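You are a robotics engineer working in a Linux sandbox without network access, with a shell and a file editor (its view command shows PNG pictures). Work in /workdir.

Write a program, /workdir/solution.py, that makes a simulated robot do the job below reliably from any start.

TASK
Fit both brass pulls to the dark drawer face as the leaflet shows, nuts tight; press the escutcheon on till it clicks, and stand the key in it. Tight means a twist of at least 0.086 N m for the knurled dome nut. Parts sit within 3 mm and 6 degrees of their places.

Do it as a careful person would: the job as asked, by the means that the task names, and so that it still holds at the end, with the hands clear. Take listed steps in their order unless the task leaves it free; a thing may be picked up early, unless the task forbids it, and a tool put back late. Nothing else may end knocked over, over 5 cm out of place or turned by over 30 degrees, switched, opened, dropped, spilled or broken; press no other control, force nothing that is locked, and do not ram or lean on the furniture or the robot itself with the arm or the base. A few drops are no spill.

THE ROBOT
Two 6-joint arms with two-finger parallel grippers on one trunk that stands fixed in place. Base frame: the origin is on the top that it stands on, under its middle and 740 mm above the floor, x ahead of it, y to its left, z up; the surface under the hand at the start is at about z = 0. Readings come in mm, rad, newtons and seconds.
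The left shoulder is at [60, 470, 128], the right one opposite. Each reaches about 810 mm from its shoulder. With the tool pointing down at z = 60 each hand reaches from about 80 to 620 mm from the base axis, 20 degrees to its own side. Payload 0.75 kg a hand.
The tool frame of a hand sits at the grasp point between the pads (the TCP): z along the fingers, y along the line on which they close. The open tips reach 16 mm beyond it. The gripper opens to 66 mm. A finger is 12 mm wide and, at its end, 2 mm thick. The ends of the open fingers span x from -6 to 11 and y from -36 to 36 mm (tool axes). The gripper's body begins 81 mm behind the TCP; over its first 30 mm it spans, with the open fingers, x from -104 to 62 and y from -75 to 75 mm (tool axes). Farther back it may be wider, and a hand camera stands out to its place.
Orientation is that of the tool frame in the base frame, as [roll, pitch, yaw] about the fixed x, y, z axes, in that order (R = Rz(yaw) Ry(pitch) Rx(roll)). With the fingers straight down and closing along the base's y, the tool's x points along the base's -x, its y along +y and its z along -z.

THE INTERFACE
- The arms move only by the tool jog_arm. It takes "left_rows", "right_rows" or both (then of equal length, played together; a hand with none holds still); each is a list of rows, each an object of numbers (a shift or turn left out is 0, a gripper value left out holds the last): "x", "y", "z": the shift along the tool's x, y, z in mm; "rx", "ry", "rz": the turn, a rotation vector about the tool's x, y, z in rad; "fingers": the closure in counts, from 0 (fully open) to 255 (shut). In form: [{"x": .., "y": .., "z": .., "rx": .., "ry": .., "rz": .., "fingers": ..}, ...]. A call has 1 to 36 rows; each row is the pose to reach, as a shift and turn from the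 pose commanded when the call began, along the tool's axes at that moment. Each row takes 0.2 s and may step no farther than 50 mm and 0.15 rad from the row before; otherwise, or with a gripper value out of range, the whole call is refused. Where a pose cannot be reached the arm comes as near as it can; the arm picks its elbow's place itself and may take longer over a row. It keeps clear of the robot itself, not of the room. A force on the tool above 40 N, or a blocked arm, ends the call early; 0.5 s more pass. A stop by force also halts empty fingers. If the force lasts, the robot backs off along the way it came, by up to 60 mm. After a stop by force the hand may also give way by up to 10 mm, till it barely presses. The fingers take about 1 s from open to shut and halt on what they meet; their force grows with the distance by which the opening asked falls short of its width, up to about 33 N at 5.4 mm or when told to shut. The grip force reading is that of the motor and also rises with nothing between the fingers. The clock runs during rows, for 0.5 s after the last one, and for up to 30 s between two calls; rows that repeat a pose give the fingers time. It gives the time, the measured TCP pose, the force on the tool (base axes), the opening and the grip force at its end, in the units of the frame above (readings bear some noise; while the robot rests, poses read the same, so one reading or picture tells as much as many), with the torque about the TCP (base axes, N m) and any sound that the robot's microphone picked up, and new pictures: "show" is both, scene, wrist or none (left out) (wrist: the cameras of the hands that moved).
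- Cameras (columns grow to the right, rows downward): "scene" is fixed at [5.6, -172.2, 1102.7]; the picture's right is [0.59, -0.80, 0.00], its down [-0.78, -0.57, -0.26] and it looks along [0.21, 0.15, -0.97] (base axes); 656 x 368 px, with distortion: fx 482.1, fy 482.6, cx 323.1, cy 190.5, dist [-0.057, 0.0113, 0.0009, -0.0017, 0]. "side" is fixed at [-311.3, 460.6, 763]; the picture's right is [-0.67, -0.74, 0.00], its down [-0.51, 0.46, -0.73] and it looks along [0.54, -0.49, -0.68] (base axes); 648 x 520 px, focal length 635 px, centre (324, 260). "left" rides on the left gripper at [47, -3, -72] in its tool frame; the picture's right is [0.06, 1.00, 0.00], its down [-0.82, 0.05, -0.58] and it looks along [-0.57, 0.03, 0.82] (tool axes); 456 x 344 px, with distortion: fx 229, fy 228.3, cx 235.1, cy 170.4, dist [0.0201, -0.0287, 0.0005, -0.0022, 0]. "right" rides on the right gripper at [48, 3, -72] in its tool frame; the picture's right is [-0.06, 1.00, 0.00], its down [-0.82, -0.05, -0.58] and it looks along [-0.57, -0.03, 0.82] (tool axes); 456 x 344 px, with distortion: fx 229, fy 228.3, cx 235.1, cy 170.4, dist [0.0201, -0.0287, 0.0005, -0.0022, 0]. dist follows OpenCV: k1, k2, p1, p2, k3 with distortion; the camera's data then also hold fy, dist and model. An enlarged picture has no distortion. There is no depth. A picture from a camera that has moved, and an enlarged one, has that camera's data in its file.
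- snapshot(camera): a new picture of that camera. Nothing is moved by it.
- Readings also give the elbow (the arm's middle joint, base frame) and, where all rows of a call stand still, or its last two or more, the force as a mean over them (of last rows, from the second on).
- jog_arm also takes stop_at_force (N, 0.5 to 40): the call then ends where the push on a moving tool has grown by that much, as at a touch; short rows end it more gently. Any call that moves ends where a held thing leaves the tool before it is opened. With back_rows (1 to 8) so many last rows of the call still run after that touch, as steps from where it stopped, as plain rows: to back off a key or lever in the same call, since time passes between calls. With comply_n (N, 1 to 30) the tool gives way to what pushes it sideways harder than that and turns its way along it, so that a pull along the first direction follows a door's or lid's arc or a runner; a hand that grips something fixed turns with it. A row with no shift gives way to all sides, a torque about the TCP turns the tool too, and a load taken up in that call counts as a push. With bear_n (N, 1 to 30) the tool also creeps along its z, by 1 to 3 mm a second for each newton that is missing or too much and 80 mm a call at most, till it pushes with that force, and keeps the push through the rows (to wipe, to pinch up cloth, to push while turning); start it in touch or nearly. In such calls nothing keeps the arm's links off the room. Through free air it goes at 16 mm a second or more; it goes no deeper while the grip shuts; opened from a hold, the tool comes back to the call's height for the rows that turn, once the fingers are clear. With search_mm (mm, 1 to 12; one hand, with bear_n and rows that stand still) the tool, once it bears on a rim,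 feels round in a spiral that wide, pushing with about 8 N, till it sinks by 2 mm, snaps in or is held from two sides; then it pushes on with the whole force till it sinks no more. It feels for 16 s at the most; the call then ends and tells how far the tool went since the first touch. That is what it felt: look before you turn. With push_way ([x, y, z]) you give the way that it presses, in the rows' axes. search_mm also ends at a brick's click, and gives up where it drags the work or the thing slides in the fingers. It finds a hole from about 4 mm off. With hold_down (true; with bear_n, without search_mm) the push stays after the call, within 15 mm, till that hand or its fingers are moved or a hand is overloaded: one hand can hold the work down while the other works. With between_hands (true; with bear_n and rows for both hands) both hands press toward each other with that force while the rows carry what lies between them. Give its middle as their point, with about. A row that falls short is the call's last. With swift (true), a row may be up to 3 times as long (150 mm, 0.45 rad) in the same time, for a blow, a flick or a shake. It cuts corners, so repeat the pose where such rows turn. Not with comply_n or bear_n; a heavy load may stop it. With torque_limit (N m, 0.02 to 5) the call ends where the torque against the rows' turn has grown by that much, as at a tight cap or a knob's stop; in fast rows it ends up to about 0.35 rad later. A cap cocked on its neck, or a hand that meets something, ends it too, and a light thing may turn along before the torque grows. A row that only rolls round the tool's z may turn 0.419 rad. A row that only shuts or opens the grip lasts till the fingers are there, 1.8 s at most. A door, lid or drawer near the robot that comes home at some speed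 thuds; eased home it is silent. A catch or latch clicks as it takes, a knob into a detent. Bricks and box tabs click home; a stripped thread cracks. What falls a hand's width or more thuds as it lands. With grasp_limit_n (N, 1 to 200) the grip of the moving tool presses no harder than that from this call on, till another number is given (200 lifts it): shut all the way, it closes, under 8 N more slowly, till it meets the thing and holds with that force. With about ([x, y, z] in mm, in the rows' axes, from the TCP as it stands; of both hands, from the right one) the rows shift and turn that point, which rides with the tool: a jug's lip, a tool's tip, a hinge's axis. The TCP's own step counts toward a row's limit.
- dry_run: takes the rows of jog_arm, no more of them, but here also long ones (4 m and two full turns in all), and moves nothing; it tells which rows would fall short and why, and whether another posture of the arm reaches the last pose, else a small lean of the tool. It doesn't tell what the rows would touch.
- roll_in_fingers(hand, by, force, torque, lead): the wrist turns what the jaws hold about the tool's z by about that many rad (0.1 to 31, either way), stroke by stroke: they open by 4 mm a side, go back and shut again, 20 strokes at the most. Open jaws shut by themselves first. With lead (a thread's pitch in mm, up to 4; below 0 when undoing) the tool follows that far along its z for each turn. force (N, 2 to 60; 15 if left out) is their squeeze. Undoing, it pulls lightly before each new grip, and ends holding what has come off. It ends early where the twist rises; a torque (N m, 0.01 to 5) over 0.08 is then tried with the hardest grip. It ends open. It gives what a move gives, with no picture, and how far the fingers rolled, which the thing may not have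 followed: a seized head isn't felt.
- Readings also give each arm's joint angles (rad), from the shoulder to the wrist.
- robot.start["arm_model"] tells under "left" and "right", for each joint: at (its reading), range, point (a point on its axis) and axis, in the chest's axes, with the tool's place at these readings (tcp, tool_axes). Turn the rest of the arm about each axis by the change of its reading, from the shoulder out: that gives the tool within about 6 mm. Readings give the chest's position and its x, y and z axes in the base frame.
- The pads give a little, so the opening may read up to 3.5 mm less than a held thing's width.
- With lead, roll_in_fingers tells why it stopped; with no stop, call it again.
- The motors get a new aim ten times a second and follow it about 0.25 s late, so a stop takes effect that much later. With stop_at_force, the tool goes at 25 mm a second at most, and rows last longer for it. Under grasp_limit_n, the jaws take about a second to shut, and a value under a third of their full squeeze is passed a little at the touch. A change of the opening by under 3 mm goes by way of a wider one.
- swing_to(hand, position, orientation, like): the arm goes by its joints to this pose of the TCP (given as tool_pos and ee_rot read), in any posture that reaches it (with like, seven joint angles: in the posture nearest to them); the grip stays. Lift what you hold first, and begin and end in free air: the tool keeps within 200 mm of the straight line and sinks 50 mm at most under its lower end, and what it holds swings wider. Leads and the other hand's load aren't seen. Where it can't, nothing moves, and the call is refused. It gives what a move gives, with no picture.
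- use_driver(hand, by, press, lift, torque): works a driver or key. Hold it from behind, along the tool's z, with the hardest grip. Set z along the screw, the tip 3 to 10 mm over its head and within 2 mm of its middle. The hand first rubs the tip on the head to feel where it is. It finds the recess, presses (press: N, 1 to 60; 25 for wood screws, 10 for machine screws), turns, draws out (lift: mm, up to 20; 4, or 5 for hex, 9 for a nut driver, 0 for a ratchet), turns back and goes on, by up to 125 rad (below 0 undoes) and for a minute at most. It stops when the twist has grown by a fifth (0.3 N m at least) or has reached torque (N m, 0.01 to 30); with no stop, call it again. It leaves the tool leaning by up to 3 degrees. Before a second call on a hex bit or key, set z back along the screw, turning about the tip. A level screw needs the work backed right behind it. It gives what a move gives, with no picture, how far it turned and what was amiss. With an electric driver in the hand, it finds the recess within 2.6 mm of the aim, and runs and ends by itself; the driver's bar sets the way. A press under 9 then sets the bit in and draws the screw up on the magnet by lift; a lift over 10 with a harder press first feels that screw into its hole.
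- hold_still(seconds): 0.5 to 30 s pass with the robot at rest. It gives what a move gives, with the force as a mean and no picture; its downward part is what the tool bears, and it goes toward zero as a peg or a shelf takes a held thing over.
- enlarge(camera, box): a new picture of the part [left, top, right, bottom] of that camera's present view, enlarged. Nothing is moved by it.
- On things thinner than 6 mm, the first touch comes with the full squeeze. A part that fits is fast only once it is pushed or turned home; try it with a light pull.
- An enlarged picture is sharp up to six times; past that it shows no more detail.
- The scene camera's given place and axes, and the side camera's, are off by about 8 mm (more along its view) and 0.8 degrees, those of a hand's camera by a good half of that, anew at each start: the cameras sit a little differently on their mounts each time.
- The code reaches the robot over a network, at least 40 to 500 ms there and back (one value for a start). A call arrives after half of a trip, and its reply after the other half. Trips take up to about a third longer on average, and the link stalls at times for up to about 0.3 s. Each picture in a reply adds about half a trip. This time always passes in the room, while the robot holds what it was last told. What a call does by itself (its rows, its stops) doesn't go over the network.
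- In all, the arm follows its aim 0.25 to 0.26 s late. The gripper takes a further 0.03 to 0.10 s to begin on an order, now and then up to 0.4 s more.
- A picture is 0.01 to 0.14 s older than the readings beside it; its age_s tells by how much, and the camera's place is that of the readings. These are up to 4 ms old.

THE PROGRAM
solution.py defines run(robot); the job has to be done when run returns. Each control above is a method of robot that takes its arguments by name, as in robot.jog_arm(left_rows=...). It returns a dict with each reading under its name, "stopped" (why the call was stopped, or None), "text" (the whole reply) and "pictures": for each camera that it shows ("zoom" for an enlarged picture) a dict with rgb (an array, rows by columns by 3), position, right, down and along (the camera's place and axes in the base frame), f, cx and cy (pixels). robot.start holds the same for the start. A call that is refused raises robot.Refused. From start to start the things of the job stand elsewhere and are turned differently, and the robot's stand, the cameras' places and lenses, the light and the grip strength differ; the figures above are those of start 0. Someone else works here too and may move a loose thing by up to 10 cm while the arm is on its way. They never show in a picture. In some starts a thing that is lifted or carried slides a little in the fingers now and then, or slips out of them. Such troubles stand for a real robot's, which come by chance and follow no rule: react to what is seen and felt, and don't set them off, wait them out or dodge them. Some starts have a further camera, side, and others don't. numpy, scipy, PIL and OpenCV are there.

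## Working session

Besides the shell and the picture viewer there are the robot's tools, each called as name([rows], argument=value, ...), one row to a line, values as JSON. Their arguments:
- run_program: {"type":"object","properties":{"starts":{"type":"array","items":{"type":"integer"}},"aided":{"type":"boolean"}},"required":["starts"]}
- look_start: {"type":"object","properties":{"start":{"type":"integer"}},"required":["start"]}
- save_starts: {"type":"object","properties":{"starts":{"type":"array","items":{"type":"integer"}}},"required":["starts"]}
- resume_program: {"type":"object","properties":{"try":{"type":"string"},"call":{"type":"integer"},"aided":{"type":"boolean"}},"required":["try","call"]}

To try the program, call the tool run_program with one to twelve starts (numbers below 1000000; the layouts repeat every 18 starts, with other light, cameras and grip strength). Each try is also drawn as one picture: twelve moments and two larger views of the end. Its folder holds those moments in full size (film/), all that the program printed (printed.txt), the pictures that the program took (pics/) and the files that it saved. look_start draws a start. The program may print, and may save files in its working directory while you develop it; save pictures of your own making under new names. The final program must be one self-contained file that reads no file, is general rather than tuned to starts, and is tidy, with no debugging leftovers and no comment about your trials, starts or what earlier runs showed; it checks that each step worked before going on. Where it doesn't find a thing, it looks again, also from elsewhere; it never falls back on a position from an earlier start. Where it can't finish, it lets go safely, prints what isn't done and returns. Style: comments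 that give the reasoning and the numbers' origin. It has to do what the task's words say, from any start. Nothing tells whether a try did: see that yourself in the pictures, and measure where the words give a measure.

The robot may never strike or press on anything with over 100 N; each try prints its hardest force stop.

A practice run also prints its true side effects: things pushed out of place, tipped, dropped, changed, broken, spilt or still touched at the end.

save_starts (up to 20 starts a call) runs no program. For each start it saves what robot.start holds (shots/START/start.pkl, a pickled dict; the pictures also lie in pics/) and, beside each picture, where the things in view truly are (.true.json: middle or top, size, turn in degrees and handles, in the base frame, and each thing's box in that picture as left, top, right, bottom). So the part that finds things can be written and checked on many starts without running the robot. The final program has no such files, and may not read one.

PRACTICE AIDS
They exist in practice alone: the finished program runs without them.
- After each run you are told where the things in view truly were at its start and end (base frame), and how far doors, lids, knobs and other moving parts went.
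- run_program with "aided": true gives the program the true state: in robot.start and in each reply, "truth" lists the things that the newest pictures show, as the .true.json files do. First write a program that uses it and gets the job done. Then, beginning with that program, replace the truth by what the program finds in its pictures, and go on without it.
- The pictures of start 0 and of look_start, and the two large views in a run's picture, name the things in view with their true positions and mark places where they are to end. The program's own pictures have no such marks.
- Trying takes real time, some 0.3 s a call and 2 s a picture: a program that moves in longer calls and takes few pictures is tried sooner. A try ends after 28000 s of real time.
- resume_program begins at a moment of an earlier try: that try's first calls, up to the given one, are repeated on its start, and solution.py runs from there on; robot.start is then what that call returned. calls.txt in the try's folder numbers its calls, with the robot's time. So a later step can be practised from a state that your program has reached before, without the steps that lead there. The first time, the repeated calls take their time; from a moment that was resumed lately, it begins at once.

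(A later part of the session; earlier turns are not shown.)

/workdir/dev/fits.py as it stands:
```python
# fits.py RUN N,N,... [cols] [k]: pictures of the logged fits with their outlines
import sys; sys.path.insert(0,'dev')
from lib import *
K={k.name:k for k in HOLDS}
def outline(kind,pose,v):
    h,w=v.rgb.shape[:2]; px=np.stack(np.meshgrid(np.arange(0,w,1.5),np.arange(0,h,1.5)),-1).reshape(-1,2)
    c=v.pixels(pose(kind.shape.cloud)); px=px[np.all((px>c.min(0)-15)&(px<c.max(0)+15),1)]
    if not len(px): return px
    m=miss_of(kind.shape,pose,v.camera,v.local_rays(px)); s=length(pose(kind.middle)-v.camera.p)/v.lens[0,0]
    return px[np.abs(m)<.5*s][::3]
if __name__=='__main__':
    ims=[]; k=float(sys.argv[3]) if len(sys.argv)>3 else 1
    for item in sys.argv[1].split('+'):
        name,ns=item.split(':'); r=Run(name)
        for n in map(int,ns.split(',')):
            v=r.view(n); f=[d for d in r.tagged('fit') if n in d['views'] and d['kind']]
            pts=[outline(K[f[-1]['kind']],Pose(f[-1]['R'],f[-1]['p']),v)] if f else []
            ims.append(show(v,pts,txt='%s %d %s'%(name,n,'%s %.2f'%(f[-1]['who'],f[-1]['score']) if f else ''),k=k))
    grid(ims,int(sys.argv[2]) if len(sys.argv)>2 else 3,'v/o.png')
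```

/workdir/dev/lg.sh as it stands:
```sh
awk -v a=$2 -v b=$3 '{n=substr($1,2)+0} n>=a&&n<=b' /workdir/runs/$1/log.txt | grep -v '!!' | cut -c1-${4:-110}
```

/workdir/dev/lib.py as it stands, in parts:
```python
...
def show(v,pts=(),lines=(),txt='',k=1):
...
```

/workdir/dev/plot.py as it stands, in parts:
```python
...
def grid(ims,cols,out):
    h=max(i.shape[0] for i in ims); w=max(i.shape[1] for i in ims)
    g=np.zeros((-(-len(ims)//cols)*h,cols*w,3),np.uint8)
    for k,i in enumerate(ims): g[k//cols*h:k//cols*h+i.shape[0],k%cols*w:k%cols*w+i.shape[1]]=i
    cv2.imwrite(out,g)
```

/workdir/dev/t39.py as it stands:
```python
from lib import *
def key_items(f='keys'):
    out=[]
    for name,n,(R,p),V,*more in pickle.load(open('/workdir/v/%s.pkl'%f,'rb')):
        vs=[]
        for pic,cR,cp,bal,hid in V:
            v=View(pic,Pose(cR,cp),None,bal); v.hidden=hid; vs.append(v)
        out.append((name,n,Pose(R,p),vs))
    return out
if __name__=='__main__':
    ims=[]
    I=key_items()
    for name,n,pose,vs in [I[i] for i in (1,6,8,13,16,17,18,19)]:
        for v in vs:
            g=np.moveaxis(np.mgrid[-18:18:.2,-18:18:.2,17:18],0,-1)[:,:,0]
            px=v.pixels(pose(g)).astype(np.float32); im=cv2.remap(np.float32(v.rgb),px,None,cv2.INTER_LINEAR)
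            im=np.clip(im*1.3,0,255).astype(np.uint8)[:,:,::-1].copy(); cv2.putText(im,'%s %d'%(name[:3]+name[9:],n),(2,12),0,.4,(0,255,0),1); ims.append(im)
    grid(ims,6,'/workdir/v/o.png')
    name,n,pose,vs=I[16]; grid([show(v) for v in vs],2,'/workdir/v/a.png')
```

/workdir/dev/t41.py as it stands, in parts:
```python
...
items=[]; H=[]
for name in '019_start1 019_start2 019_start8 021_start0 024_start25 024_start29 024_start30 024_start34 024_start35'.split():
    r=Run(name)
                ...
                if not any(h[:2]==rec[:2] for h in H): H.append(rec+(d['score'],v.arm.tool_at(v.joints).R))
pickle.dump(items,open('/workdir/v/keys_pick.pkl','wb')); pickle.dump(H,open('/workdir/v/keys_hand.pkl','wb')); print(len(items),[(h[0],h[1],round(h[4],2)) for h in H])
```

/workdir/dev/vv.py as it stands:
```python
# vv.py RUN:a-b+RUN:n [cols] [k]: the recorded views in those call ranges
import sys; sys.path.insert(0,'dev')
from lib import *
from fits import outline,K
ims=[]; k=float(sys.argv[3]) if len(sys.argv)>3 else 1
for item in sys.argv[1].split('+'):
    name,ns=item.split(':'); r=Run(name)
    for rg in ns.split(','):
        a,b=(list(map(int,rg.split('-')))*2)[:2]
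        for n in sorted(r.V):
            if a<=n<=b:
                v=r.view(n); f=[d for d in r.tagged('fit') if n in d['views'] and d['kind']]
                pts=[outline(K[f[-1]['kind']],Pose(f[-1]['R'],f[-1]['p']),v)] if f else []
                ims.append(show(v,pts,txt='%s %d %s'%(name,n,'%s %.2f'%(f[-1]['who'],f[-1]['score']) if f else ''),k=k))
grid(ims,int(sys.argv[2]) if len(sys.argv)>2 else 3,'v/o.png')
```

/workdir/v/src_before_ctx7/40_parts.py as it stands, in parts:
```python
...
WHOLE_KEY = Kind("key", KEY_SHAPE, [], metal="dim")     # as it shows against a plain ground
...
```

View /workdir/v/o.png

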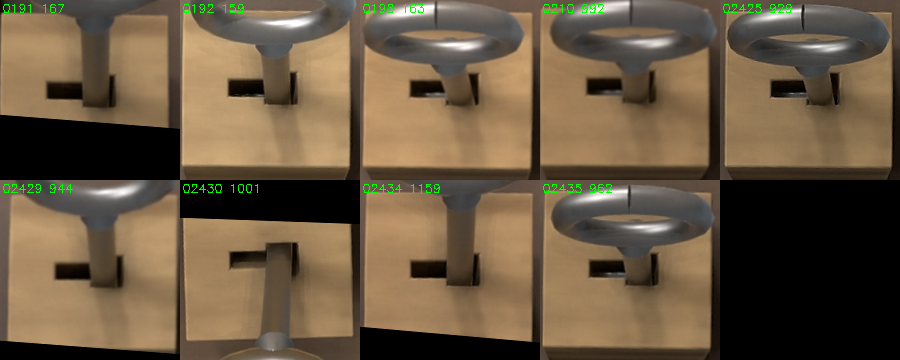

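```bash
cd /workdir && bash dev/lg.sh 024_start21 95 420 140 | grep -v -E "CHECK|settle|sink|stock|key" | cut -c1-135 | head -50; grep -h "not where" -B4 -A7 runs/024_start25/log.txt runs/024_start34/log.txt | grep -v -E "CHECK|settle|sink" | cut -c1-130
```

```text
[104 206]  sighted right [ 368. -356.   55.] 19 -> (array([ 370., -356.,   55.]), 25)
[107 211] face [319.1   0.1  36. ] y-90 t0 cpu 97
[110 223]  sighted left [291. 387.  10.] 105 -> None
[112 229]  sighted left [359. 386.  10.] 107 -> (array([360., 383.,  10.]), 117)
[115 236]  identify ['bac', 'bai'] [360. 383.  10.] -> 0.69 backplate [357.8 386.   19.7] y-90 t1
[117 247]  sighted left [359. 386.  10.] 107 -> (array([352., 381.,  10.]), 124)
[120 253]  identify ['bac', 'bai'] [352. 381.  10.] -> 0.66 backplate [357.4 386.2  19.5] y-90 t2
[122 264]  sighted left [359. 386.  10.] 107 -> (array([343., 360.,  10.]), 165)
[125 271]  identify [] [343. 360.  10.] -> 0.00 None None
[127 276]  sighted left [435. 332.  10.] 75 -> (array([433., 333.,  10.]), 73)
[130 281]  identify ['bac', 'bai', 'esc'] [433. 333.  10.] -> 0.94 bail [421.6 334.3  15.3] y84 t16
[133 295]  sighted right [ 374. -283.   10.] 50 -> (array([ 369., -278.,   10.]), 59)
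[136 300]  identify ['bac', 'bai', 'esc'] [ 369. -278.   10.] -> 0.95 escutcheon [ 368.  -282.4   18.9] y-83 t22
[139 314]  sighted left [176. 216.  10.] 70 -> (array([176., 218.,  10.]), 70)
[142 320]  identify ['bac', 'bai', 'esc'] [176. 218.  10.] -> 0.97 bail [178.3 201.1   2.9] y-171 t2
[145 332]  sighted right [ 497. -425.   10.] 15 -> (array([ 495., -426.,   10.]), 16)
[148 338]  identify ['col', 'nut'] [ 495. -426.   10.] -> 0.95 nut [ 497.  -425.7   -1.6] y0 t0
[150 350]  sighted right [ 209. -383.   10.] 18 -> (array([ 208., -383.,   10.]), 19)
[153 357]  identify ['col', 'nut'] [ 208. -383.   10.] -> 0.86 collar [ 216.9 -381.7    7.2] y-85 t89
[155 369]  sighted right [ 182. -355.   10.] 20 -> (array([ 181., -356.,   10.]), 19)
[158 375]  identify ['col', 'nut'] [ 181. -356.   10.] -> 0.98 collar [ 181.6 -356.    -0.3] y0 t0
[160 388]  sighted right [ 301. -257.   10.] 21 -> (array([ 301., -255.,   10.]), 21)
[163 393]  identify ['col', 'nut'] [ 301. -255.   10.] -> 0.98 collar [ 298.4 -255.9    8.1] y0 t0
[165 405]  sighted right [ 213. -220.   10.] 18 -> (array([ 213., -220.,   10.]), 19)
[168 410]  identify ['col', 'nut'] [ 213. -220.   10.] -> 0.88 collar [ 220.9 -220.4    7.7] y-97 t89
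[170 422]  sighted right [ 201. -172.   10.] 15 -> (array([ 200., -172.,   10.]), 16)
[173 428]  identify ['col', 'nut'] [ 200. -172.   10.] -> 0.97 nut [ 200.3 -170.8   -0.9] y0 t0
[175 438]  sighted right [123. -54.  10.] 17 -> (array([122., -55.,  10.]), 15)
[178 444]  identify ['col', 'nut'] [122. -55.  10.] -> 0.89 nut [121.4 -53.9  -1.7] y-0 t0
[180 456]  sighted right [397. -43.  10.] 21 -> (array([399., -42.,  10.]), 16)
[183 462]  identify ['col', 'nut'] [399. -42.  10.] -> 0.92 nut [400.2 -40.7  -0. ] y0 t0
[221 567]  sighted right [ 370. -356.   55.] 21 -> (array([ 370., -357.,   55.]), 26)
[227 584]  sighted left [339. 362.  10.] 165 -> (array([340., 362.,  10.]), 167)
[230 590]  identify [] [340. 362.  10.] -> 0.00 None None
[232 594]  sighted left [339. 362.  10.] 165 -> (array([340., 366.,  10.]), 172)
[235 600]  identify [] [340. 366.  10.] -> 0.00 None None
[237 605]  sighted left [339. 362.  10.] 165 -> (array([343., 361.,  10.]), 166)
[240 611]  identify [] [343. 361.  10.] -> 0.00 None None
[242 617]  sighted left [436. 332.  10.] 73 -> (array([434., 333.,  10.]), 73)
[245 622]  identify ['bac', 'bai', 'esc'] [434. 333.  10.] -> 0.95 bail [421.5 334.2  15.6] y84 t16
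[248 637]  sighted right [ 374. -283.   10.] 49 -> (array([ 371., -278.,   10.]), 59)
[251 643]  identify ['bac', 'bai', 'esc'] [ 371. -278.   10.] -> 0.95 escutcheon [ 367.9 -282.4   18.5] y-83 t22
[254 665]  sighted left [176. 216.  10.] 71 -> (array([176., 218.,  10.]), 70)
[257 670]  identify ['bac', 'bai', 'esc'] [176. 218.  10.] -> 0.95 bail [178.4 200.9   2.7] y-171 t2
[260 685]  sighted right [ 496. -426.   10.] 15 -> (array([ 495., -427.,   10.]), 16)
[263 691]  identify ['col', 'nut'] [ 495. -427.   10.] -> 0.95 nut [ 497.  -425.7   -1.5] y0 t0
[265 705]  sighted right [ 209. -383.   10.] 18 -> (array([ 208., -383.,   10.]), 19)
[268 712]  identify ['col', 'nut'] [ 208. -383.   10.] -> 0.86 collar [ 216.5 -381.9    8.2] y-85 t89
[270 729]  sighted right [ 182. -355.   10.] 20 -> (array([ 182., -357.,   10.]), 20)
[273 737]  identify ['col', 'nut'] [ 182. -357.   10.] -> 0.98 collar [ 182.  -355.5   -1.4] y-0 t1
[360 1032]  sighted right [394. -97.  10.] 21 -> (array([394., -97.,  10.]), 20)
[363 1039]  identify ['col', 'nut'] [394. -97.  10.] -> 0.98 collar [394.7 -96.4  -0.7] y-0 t0
[363 1039]  PICK collar right [394.7 -96.4  -0.7] y-0 t0 tool t-0 q5 -2.3
[367 1074]    fit pick collar [394.7 -96.4  -0.7] y-0 t0 0.00
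[367 1074] TROUBLE the collar is not where it was seen
[372 1088]  sighted right [395. -96.  11.] 18 -> (array([ 418., -168.,   10.]), 13)
[374 1096]  sighted right [395. -96.  11.] 18 -> (array([ 414., -173.,   10.]), 20)
[377 1102]  identify ['col', 'nut'] [ 414. -173.   10.] -> 0.92 collar [ 413.9 -173.3   -0.3] y0 t0
[377 1102]  PICK collar right [ 413.9 -173.3   -0.3] y0 t0 tool t-0 q5 -0.9
[381 1128]    fit pick collar [ 413.9 -172.9   -0.7] y0 t0 0.92
--
[408 868]    lower left -0.8
[411 875]  PICK bail right [152.8 -87.3   4. ] y-170 t0 tool t-0 q5 1.2
[416 893]    fit pick bail [156.3 -87.9   4.5] y-167 t0 0.21
[416 893] TROUBLE the bail is not where it was seen
[421 908]  sighted right [150. -74.   4.] 72 -> (array([152., -75.,  10.]), 71)
[424 914]  identify ['bac', 'bai', 'esc'] [152. -75.  10.] -> 0.96 bail [159.4 -88.4   2.8] y-161 t3
[424 914]  PICK bail right [159.4 -88.4   2.8] y-161 t3 tool t3 q5 1.0
[428 925]    fit pick bail [159.6 -88.5   2.6] y-161 t4 0.97
```

View /workdir/runs/024_start21/film.png

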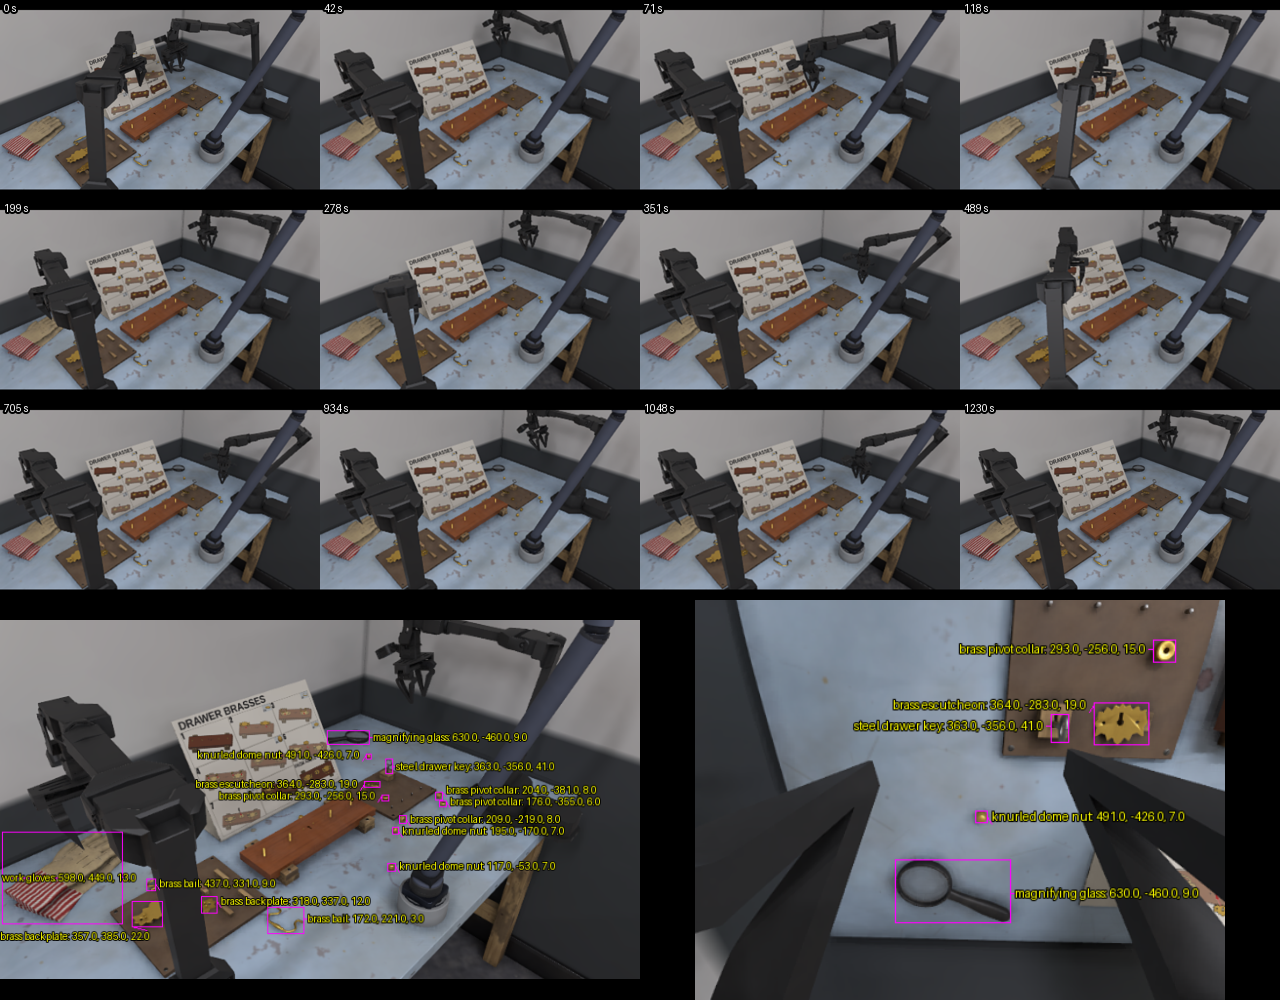

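```bash
cd /workdir && for s in 20 22 25 29 30 34 35; do echo == $s; awk '/MOUNT escutcheon/{p=1} p{print} /DONE escutcheon/{p=0}' runs/024_start$s/log.txt | grep -E "heard|sink|lower|is_seen" | cut -c1-100; awk '/DONE escutcheon/{p=1} p{print}' runs/024_start$s/log.txt | grep heard | cut -c1-100; done
```

```text
== 20
[1045 2806]    sink 11.5 [-0.5 -0.4 -4. ] [0 1 2]
[1046 2808]    sink 6.9 [-0.  -0.3 -5.2] [ -5 -12   3]
[1046 2808]    lower left -0.3
[1051 2816]    fit is_seen escutcheon [278.5  50.8  36. ] y-90 t0 0.91
[1057 2832]    sink 16.2 [-0.2 -0.6  1.3] [-1 -5  1]
[1057 2832]    lower left 1.3
[1058 2835]    !! ["right joints allow a turn about the tool's z of: [0.175, -5.76]", 'heard: snap']
[1058 2835]    sink 8.0 [-0.4 -0.6  0.1] [-2 -5  5]
== 22
[914 2788]    !! ["right joints allow a turn about the tool's z of: [3.491, -2.443]", 'heard: snap']
[914 2788]    sink 13.1 [ 0.3  0.3 -4.7] [-5 -8  2]
[915 2791]    !! ["right joints allow a turn about the tool's z of: [3.491, -2.443]", 'heard: pop']
[915 2791]    sink 6.8 [ 0.5  0.4 -5.2] [-4 -7  4]
[915 2791]    lower left 0.3
[920 2800]    fit is_seen escutcheon [328.2  13.   36. ] y-89 t0 0.93
[939 2862]    !! ["right joints allow a turn about the tool's z of: [3.491, -2.443]", 'heard: snap']
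== 25
[918 2694]    sink 12.2 [ 0.   0.3 -4.3] [-2 -4  1]
[919 2696]    !! ["right joints allow a turn about the tool's z of: [3.665, -2.443]", 'heard: snap']
[919 2696]    sink 7.0 [ 0.3  0.6 -5.2] [-3 -6  5]
[919 2696]    lower left 0.2
[920 2698]    !! ["right joints allow a turn about the tool's z of: [3.665, -2.443]", 'heard: pop']
[924 2705]    fit is_seen escutcheon [330.8 -97.4  36. ] y-90 t0 0.88
[942 2759]    !! ["right joints allow a turn about the tool's z of: [3.665, -2.269]", 'heard: snap']
== 29
[932 2637]    !! ["left joints allow a turn about the tool's z of: [2.443, -3.491]", 'heard: snap']
[932 2637]    sink 10.0 [-0.1 -0.1 -5.1] [-4  8  3]
[933 2639]    sink 5.6 [-0.1 -0.2 -5. ] [-6  9  7]
[933 2639]    lower left -0.3
[938 2647]    fit is_seen escutcheon [331.2  54.5  36. ] y-90 t0 0.94
== 30
[989 2815]    !! ["left joints allow a turn about the tool's z of: [2.443, -3.491]", 'heard: snap']
[989 2815]    sink 11.0 [ 0.  -0.2 -5.2] [-1  2  1]
[990 2817]    sink 5.9 [ 0.  -0.3 -5.3] [-3  5  9]
[990 2817]    lower left -0.2
[995 2826]    fit is_seen escutcheon [324.1 106.4  36. ] y-89 t0 0.95
== 34
[1147 3097]    !! ["left joints allow a turn about the tool's z of: [5.585, -0.349]", 'heard: snap']
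[1147 3097]    sink 11.2 [ 0.3 -0.1 -5.4] [-4  5  4]
[1148 3100]    sink 5.5 [ 0.3 -0.1 -5.5] [-4  7 12]
[1148 3100]    lower left -0.6
[1153 3108]    fit is_seen escutcheon [271.3 107.5  36. ] y-89 t0 0.89
== 35
[951 2619]    sink 10.4 [-0.7 -0.  -4.4] [-2 -3  3]
[952 2621]    sink 6.2 [-0.2  0.5 -4.9] [-3 -5  6]
[952 2621]    lower left -0.3
[954 2625]    !! ["right joints allow a turn about the tool's z of: [3.491, -2.618]", 'heard: snap']
[957 2629]    fit is_seen escutcheon [277.8 -44.   36. ] y-89 t0 0.93
```

```bash
cd /workdir && bash dev/lg.sh 024_start34 333 345 120 | grep -v CHECK; bash dev/lg.sh 024_start34 488 500 120 | grep -v CHECK;  bash dev/lg.sh 024_start34 520 670 120 | grep -v -E "CHECK|sink -" | awk 'NR<32 || NR>62'; bash dev/lg.sh 024_start34 1159 1194 120 | grep -v -E "CHECK|in_hand"
```

```text
[333 719]   ways square_grips 1 best 3.3
[333 719]  PICK bail left [107.5 310.1   3.1] y101 t4 tool t4 q5 0.1
[337 738]    fit pick bail [107.6 310.5   2.7] y101 t4 0.97
[339 746]    settle in 1 [ 4.1 -9.2 14.1]
[340 748]    sink 3.0 [ 3.5 -7.9 11.1] [0 2 1]
[341 751]    sink 3.0 [ 2.5 -6.4  7.1] [-1  3  1]
[342 753]    sink 3.0 [ 2.  -5.3  5.5] [0 3 7]
[343 756]    sink 3.0 [ 2.  -5.5  5.3] [-4  7 18]
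[343 756]    lower left 5.3
[343 756] TROUBLE the fingers land on something beside the bail
[489 1089]  identify ['col', 'nut'] [ 275. -325.   10.] -> 0.99 collar [ 274.9 -324.2   13.8] y-0 t179
[489 1089]   ways square_grips 0 best 99.0
[489 1089]   ways tipped_grips 62 best 0.2
[489 1089]  PICK collar right [ 274.9 -324.2   13.8] y-0 t179 tool t36 q5 -2.5
[493 1130]    fit pick collar [ 275.  -324.6   13.7] y-0 t179 0.94
[495 1138]    settle in 1 [ 7.9  0.8 14.5]
[496 1140]    sink 4.0 [ 7.1  0.5 11.6] [-1  0  1]
[497 1142]    sink 4.0 [ 5.3 -0.2  8.3] [-2  0  2]
[498 1145]    sink 4.0 [ 3.9 -0.2  5.7] [ 0 -1  3]
[499 1147]    sink 4.0 [3.9 0.  4.5] [1 0 2]
[499 1147]    lower left 4.5
[499 1147] TROUBLE the fingers land on something beside the collar
[520 1223]   held [-0.8 -0.1  7.8] y-89 t36 gap 15.9 32.7
[520 1223]  PUT collar right [ 453.7 -237.9   10.3] y-146 t104 tool t40
[523 1237]    sink 12.4 [173.9  88.6   1.1] [-3 -1  6]
[523 1237]    lower left 0.2
[529 1250]  sighted right [ 450. -234.    9.] 19 -> (array([ 450., -233.,   10.]), 18)
[532 1255]  identify ['col', 'nut'] [ 450. -233.   10.] -> 0.86 collar [ 454.  -239.8    7.8] y-146 t89
[532 1255]   ways square_grips 0 best 99.0
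[532 1255]   ways tipped_grips 21 best 0.3
[532 1255]  PICK collar right [ 454.  -239.8    7.8] y-146 t89 tool t36 q5 2.1
[536 1278]    fit pick collar [ 453.8 -240.     7.8] y-146 t89 1.00
[539 1287]    settle in 2 [ 2.8  3.5 14.1]
[540 1290]    sink 14.1 [-0.5  1.6  1.7] [ 0 -2  2]
[541 1292]    sink 1.7 [-0.6  1.5  1.5] [ 0 -2  2]
[541 1292]    lower left 1.5
[542 1294]    shut 16.0
[543 1296]   held [-4.4  0.  19.3] y-91 t126 gap 16.0 32.8
[543 1296]  PUT collar right [109.7 -77.9  -0.8] y143 t14 tool t40
[547 1315]    sink 10.8 [-340.1  157.8    1.5] [ 0 -6  8]
[548 1317]    sink 4.9 [-339.6  158.7    1.4] [ 0 -5 10]
[548 1317]    lower left 0.8
[555 1344]  sighted right [109. -79.  12.] 18 -> (array([108., -82.,  10.]), 19)
[558 1350]  identify ['col', 'nut'] [108. -82.  10.] -> 0.94 collar [108.3 -81.6   0.3] y0 t0
[558 1350]  PICK collar left [108.3 -81.6   0.3] y0 t0 tool t-0 q5 -1.0
[563 1377]    fit pick collar [108.6 -82.1   0. ] y-0 t0 0.98
[566 1386]    settle in 2 [ 0.2 -2.7 11.7]
[567 1388]    sink 11.7 [ 0.6 -1.1 -0.9] [-1  6  2]
[567 1388]    lower left -0.9
[568 1391]    shut 15.8
[569 1393]   held [ 3.3 -0.  20. ] y150 t180 gap 15.8 33.3
[569 1393]  MOUNT collar left [264.5  39.8  38. ]
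[571 1399]    fit in_hand collar [304.4  40.7  89.5] y-34 t3 0.98
[629 1544]    settle in 1 [ 0.2 -0.5  3.4]
[630 1547]    sink 10.4 [ 0.2 -1.  -4.6] [-2  6  3]
[631 1550]    sink 5.0 [ 0.2 -0.9 -5.1] [-3  8  4]
[636 1561]    settle in 4 [ 0.  -1.   2.4]
[637 1564]    sink 9.4 [ 0.  -1.1  1.4] [-2  8  8]
[638 1566] TROUBLE the collar does not go on
[641 1572]  PUT collar left [130.  -20.4   2.4] y-68 t4 tool t-0
[644 1586]    sink 11.2 [128.4 -24.2   1.4] [-1  5  7]
[644 1586]    lower left 1.4
[650 1604]  sighted right [ 113. -202.   10.] 19 -> (array([ 113., -202.,   10.]), 20)
[653 1610]  identify ['col', 'nut'] [ 113. -202.   10.] -> 0.99 collar [ 112.9 -201.8   -0.2] y0 t1
[653 1610]  PICK collar right [ 112.9 -201.8   -0.2] y0 t1 tool t-0 q5 0.3
[657 1625]    fit pick collar [ 113.4 -201.6   -0.2] y0 t1 1.00
[658 1629]    settle in 0 [ 0.7  6.2 15.8]
[659 1632]    sink 5.7 [ 0.4  3.4 10.7] [ 0 -2  1]
[660 1634]    sink 5.7 [0.  2.3 7.1] [ 1 -1  2]
[661 1636]    sink 5.7 [-0.1  0.8  2.5] [ 0 -2  2]
[662 1638]    sink 2.5 [-0.7 -1.1  0.5] [-2 -2  2]
[662 1638]    lower left 0.5
[663 1641]    shut 16.0
[664 1643]   held [ 0.9 -0.  21.5] y-120 t180 gap 16.0 33.0
[664 1643]  MOUNT collar right [264.5  39.8  38. ]
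[666 1649]    fit in_hand collar [302.5  38.2  84.9] y8 t0 1.00
[666 1649]   in hand moved [ 0.2 -0.1 -0.3] [-0.   0.1 -0. ] gap 16.0
[669 1657]    settle in 2 [0.1 0.2 5.3]
[670 1660]    sink 12.3 [-0.  -0.5 -6.7] [-1 -4  2]
[1159 3127]    fit pick key [ 314.2 -247.7   11.7] y-88 t1 0.90
[1160 3132]    settle in 0 [ 2.   1.2 15.7]
[1161 3134]    sink 7.7 [1.1 0.4 9.3] [-2  0  1]
[1162 3137]    sink 7.7 [-0.1 -1.   3. ] [-3 -1  1]
[1163 3139]    sink 3.0 [-0.5 -0.5  2.2] [-1 -1  1]
[1163 3139]    lower left 2.2
[1164 3141]    shut 24.9
[1165 3144]   held [24.9  0.  56.4] y-0 t154 gap 25.0 33.2
[1165 3144]  MOUNT key right [271. 107.  18.]
[1167 3150]   in hand moved [-2.9 -1.4  0.7] [ 2.2 -4.5  0.1] gap 25.0
[1171 3163]    settle in 3 [0.3 0.4 5.5]
[1172 3166]    sink 12.5 [ 0.5  1.9 -0.4] [-4 -8  2]
[1173 3168]    sink -5.9 [0.1 0.7 5.1] [ 1  3 -3]
[1175 3170]   in hand moved [ 2.2  0.9 -1.2] [-0.8  2.4  0.7] gap 24.9
[1181 3187]    settle in 5 [0.5 0.3 2.3]
[1182 3190]    sink 9.3 [ 0.4  0.4 -5.8] [-1 -2  2]
[1183 3192]    sink 5.0 [  0.2   0.3 -11.2] [-2 -1  2]
[1185 3197]    sink 12.3 [  0.4   0.2 -18.9] [-2 -6  6]
[1185 3197]    lower left 0.7
[1188 3203]    shut 24.6
[1191 3209] DONE key t=3209
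[1194 3217] END cpu 314
```

```bash
cd /workdir && bash dev/lg.sh 024_start34 571 630 120 | grep -v -E "CHECK|sink -|settle" | cut -c1-80; python dev/vv.py 024_start34:571 1 1; grep -h "in hand moved" -B1 runs/024_start*/log.txt | grep -A1 "in_hand collar" | grep -v "^--" | paste - - | awk '{print $(NF-12),$(NF-11),$(NF-10)}' | head -0; grep -h "in_hand collar" runs/024_start*/log.txt | grep -o " t[0-9]* " | sort | uniq -c
```

```text
[571 1399]    fit in_hand collar [304.4  40.7  89.5] y-34 t3 0.98
[571 1399]   in hand moved [ 1.4 -0.2 -4.9] [-0.1 -3.6 -0. ] gap 15.8
[574 1409]    sink 9.6 [-0.  -0.7  2.3] [-4  9  9]
[577 1414]    fit in_hand collar [306.5  39.7  87.5] y-34 t5 0.99
[577 1414]   in hand moved [ 1.2  0.3 -2.2] [ 0.1 -1.6  0. ] gap 15.8
[580 1424]    sink 11.2 [ 1.1 -1.9  3.2] [-3  5 11]
[586 1438]    sink 10.8 [-0.7  1.3 -5.5] [-2  3  2]
[587 1440]    sink 5.0 [-0.6  1.2 -7. ] [-4  8  3]
[591 1450]    sink 10.7 [ 0.5 -1.9  2.3] [ 0  3 10]
[595 1460]    sink 11.4 [ 0.9 -1.1  2.5] [-3  7  9]
[600 1473]    sink 12.1 [ 0.9 -1.4  2.7] [ 0  3 10]
[603 1478]    fit in_hand collar [321.6  97.   71.1] y-34 t4 1.00
[603 1478]   in hand moved [-0.5 -0.   0.7] [0. 1. 0.] gap 15.8
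[607 1490]    sink 13.0 [-0.5  0.9 -4.8] [-1  3  6]
[608 1493]    sink 5.0 [-0.6  1.  -5.4] [-3  6  6]
[611 1501]    sink 10.4 [-0.8 -0.4 -4.3] [0 0 4]
[612 1503]    sink 5.0 [-1.  -0.2 -5.3] [-3  5  4]
[619 1520]    sink 10.3 [-0.1 -0.4  1.7] [-2  8 10]
[622 1527]    sink 11.1 [ 0.4  0.6 -4.3] [-2  6  3]
[623 1530]    sink 5.0 [ 0.8  0.5 -4.9] [-3  7  4]
[627 1540]    sink 11.2 [ 0.7 -1.4  1.6] [-3  9  8]
[630 1547]    sink 10.4 [ 0.2 -1.  -4.6] [-2  6  3]
     11  t0 
     17  t1 
      1  t3 
      1  t4 
      1  t5 
```

View /workdir/v/o.png

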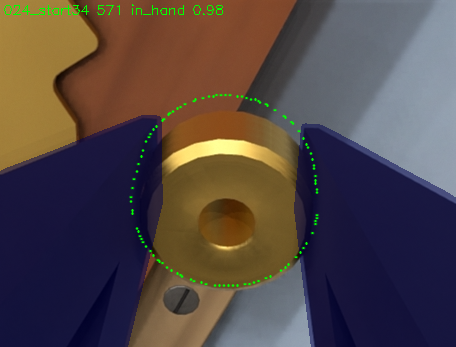

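```bash
cd /workdir && for k in collar nut; do echo $k; cat runs/024_start*/log.txt runs/022*/log.txt runs/021*/log.txt | awk -v k=$k '/MOUNT/{m=$4; first=1; n=0} m==k && /in hand moved/ && first {s=$0; sub(/.*moved/,"",s); sub(/gap.*/,"",s); first=0} m==k && /settle in/{n++} m==k && (/lower left/|| /shut/){if(s) printf "%s n%d |", s, n; s=""; m=""}' | tr -s ' '; echo; done
```

```text
collar
 [-0.2 0. 0.3] [-0.1 0.7 0. ] n1 | [-1.4 -0. -0.8] [-0.1 0.7 -0. ] n1 | [-1. -0.2 0.1] [-0.1 -0.3 -0. ] n1 | [-0.6 -0.1 -0.8] [-0.1 0.2 0. ] n1 | [ 0.6 -0.1 -0.7] [0.1 0.6 0. ] n1 | [ 0.2 -0.2 -0.8] [-0.1 0.4 0. ] n1 | [0. 0. 2.2] [-0. 0.8 0. ] n1 | [0.1 0.1 0.9] [0.1 0.4 0. ] n1 | [-0.6 -0.2 0.5] [0.1 0.5 0. ] n1 | [-0.8 -0.2 -0.6] [-0.2 -0.2 -0. ] n1 | [-0.7 1.4 -1.9] [ 0.1 -1.7 0. ] n1 | [0.1 0. 0.4] [-0. 0.3 0. ] n1 | [-0.6 -0. -0.4] [0. 0.4 0. ] n1 | [ 0.2 -0.1 -0.1] [-0. 1.2 0. ] n1 | [ 0.1 -0.1 -0.4] [-0.1 0.6 0. ] n1 | [-0.5 -0.1 0.2] [ 0. 0.3 -0. ] n1 | [-0.3 0. 0.1] [ 0. -0. -0.] n1 | [-0. -0.1 -0.7] [-0. 0.3 0. ] n1 | [-0.4 -0. 0.1] [ 0. -0.2 -0. ] n1 | [-0.1 0. 0.2] [ 0.1 0.2 -0. ] n1 | [-0.3 -0.1 -0.5] [0.1 0.3 0. ] n1 | [ 1.4 -0.2 -4.9] [-0.1 -3.6 -0. ] n13 | [ 0.2 -0.1 -0.3] [-0. 0.1 -0. ] n1 | [ 0.2 0.1 -0.3] [-0.1 0.1 -0. ] n1 | [-1.3 -0. -0.7] [-0. 0. -0.] n1 | [-0.6 -0. -0.1] [0. 0.4 0. ] n1 | [-0.4 0.1 -0.3] [ 0. 0.9 -0. ] n1 | [ 0.4 -0.1 -0.2] [0.1 1.2 0. ] n1 | [-0.8 0. 0.2] [0. 0.3 0. ] n1 | [ 1.1 -0.1 -0.3] [ 0.2 0.3 -0. ] n1 | [-0. -0.1 -0.9] [ 0. -0. 0.] n1 | [-0.4 0. 0.6] [-0. 0.8 -0. ] n1 | [-0.6 0. 0.1] [-0.1 -0. -0. ] n1 |
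nut
 [-1.1 0.1 0.3] [-0.1 0.3 0. ] n2 | [-0.7 -0.1 0. ] [ 0. -0.2 0. ] n2 | [-1.2 -0.2 -0. ] [-0. -0.1 -0. ] n2 | [-0.4 0. -0.1] [-0.1 0.1 0. ] n2 | [-0.7 -0.2 0.2] [-0. 0.1 -0. ] n2 | [-0.7 -0.3 -0.2] [0.1 0.2 0. ] n2 | [-0.4 -0.1 0.1] [ 0.1 -0.4 0. ] n2 | [-0.4 0. -0.2] [ 0.1 -0.2 0. ] n2 | [ 1.4 -0.3 -2.9] [-0. 0.2 -0. ] n2 | [-1.4 -0. 0.7] [-0.1 -0.2 0. ] n2 | [-0.7 0. 0.1] [-0.2 -0.1 0. ] n2 | [-0.6 0.3 0.4] [-0.1 0.3 0. ] n2 | [-0.1 -0.1 -0. ] [-0.1 -0.2 0. ] n2 | [-0.4 -0.1 0.3] [ 0. -0.5 0. ] n2 | [-0.2 0.1 0.1] [-0. -0.1 -0. ] n2 | [0.4 0. 0.5] [-0. -0.4 -0. ] n2 | [-0.7 -0.1 0.2] [-0. -0.2 -0. ] n2 | [1.7 0.2 2.2] [ 0. -0.3 0. ] n2 | [-0.7 0.2 0. ] [-0. -0.2 -0. ] n2 | [-0.8 0.1 1.6] [-0. -0.9 -0. ] n2 | [-0.9 -0.2 -0.3] [ 0. -0.1 0. ] n2 | [-1.5 -0.1 0.4] [-0.1 -0.3 -0. ] n2 | [-0.7 -0. 0.1] [-0.1 0.1 0. ] n2 | [ 1.3 0. -2.5] [-0. 0.1 0. ] n2 | [-1.3 -0. 0. ] [-0. -0.3 -0. ] n2 | [ 0.1 -0.1 0.1] [-0. -0.1 0. ] n2 | [-2.5 -0. 0. ] [-0.1 -0.3 -0. ] n2 | [ 0.3 0.1 -0.9] [-0.2 0.7 0. ] n2 | [-0.9 -0.1 0.3] [0. 0.1 0. ] n2 | [-0.2 0.2 -1. ] [-0. -0.2 0. ] n2 | [-0.6 -0.1 0.2] [0.2 0. 0. ] n2 | [-1.2 -0.1 -0.2] [-0.1 0.1 -0. ] n1 | [-0.9 0.2 0.9] [-0.1 0.1 0. ] n2 |
```

```bash
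cd /workdir && cat > dev/t42.py <<'E'
from t39 import *
from fits import outline
ims=[]
H=pickle.load(open('/workdir/v/keys_hand.pkl','rb'))
for (name,n,pose,vs),h in zip(key_items('keys_hand'),H):
    if (name,n) in (('024_start34',1167),('024_start34',1175),('024_start30',1011),('019_start8',171)):
        v=vs[0]; im=show(v,[outline(WHOLE_KEY,pose,v)],txt='%s %d'%(name,n)); m=np.uint8(v.dim*255)[...,None].repeat(3,2); ims+=[im,m]
grid([cv2.resize(i,None,fx=.7,fy=.7,interpolation=cv2.INTER_AREA) for i in ims],4,'/workdir/v/o.png')
E
cd dev; python t42.py
```

```text
(no output)
```

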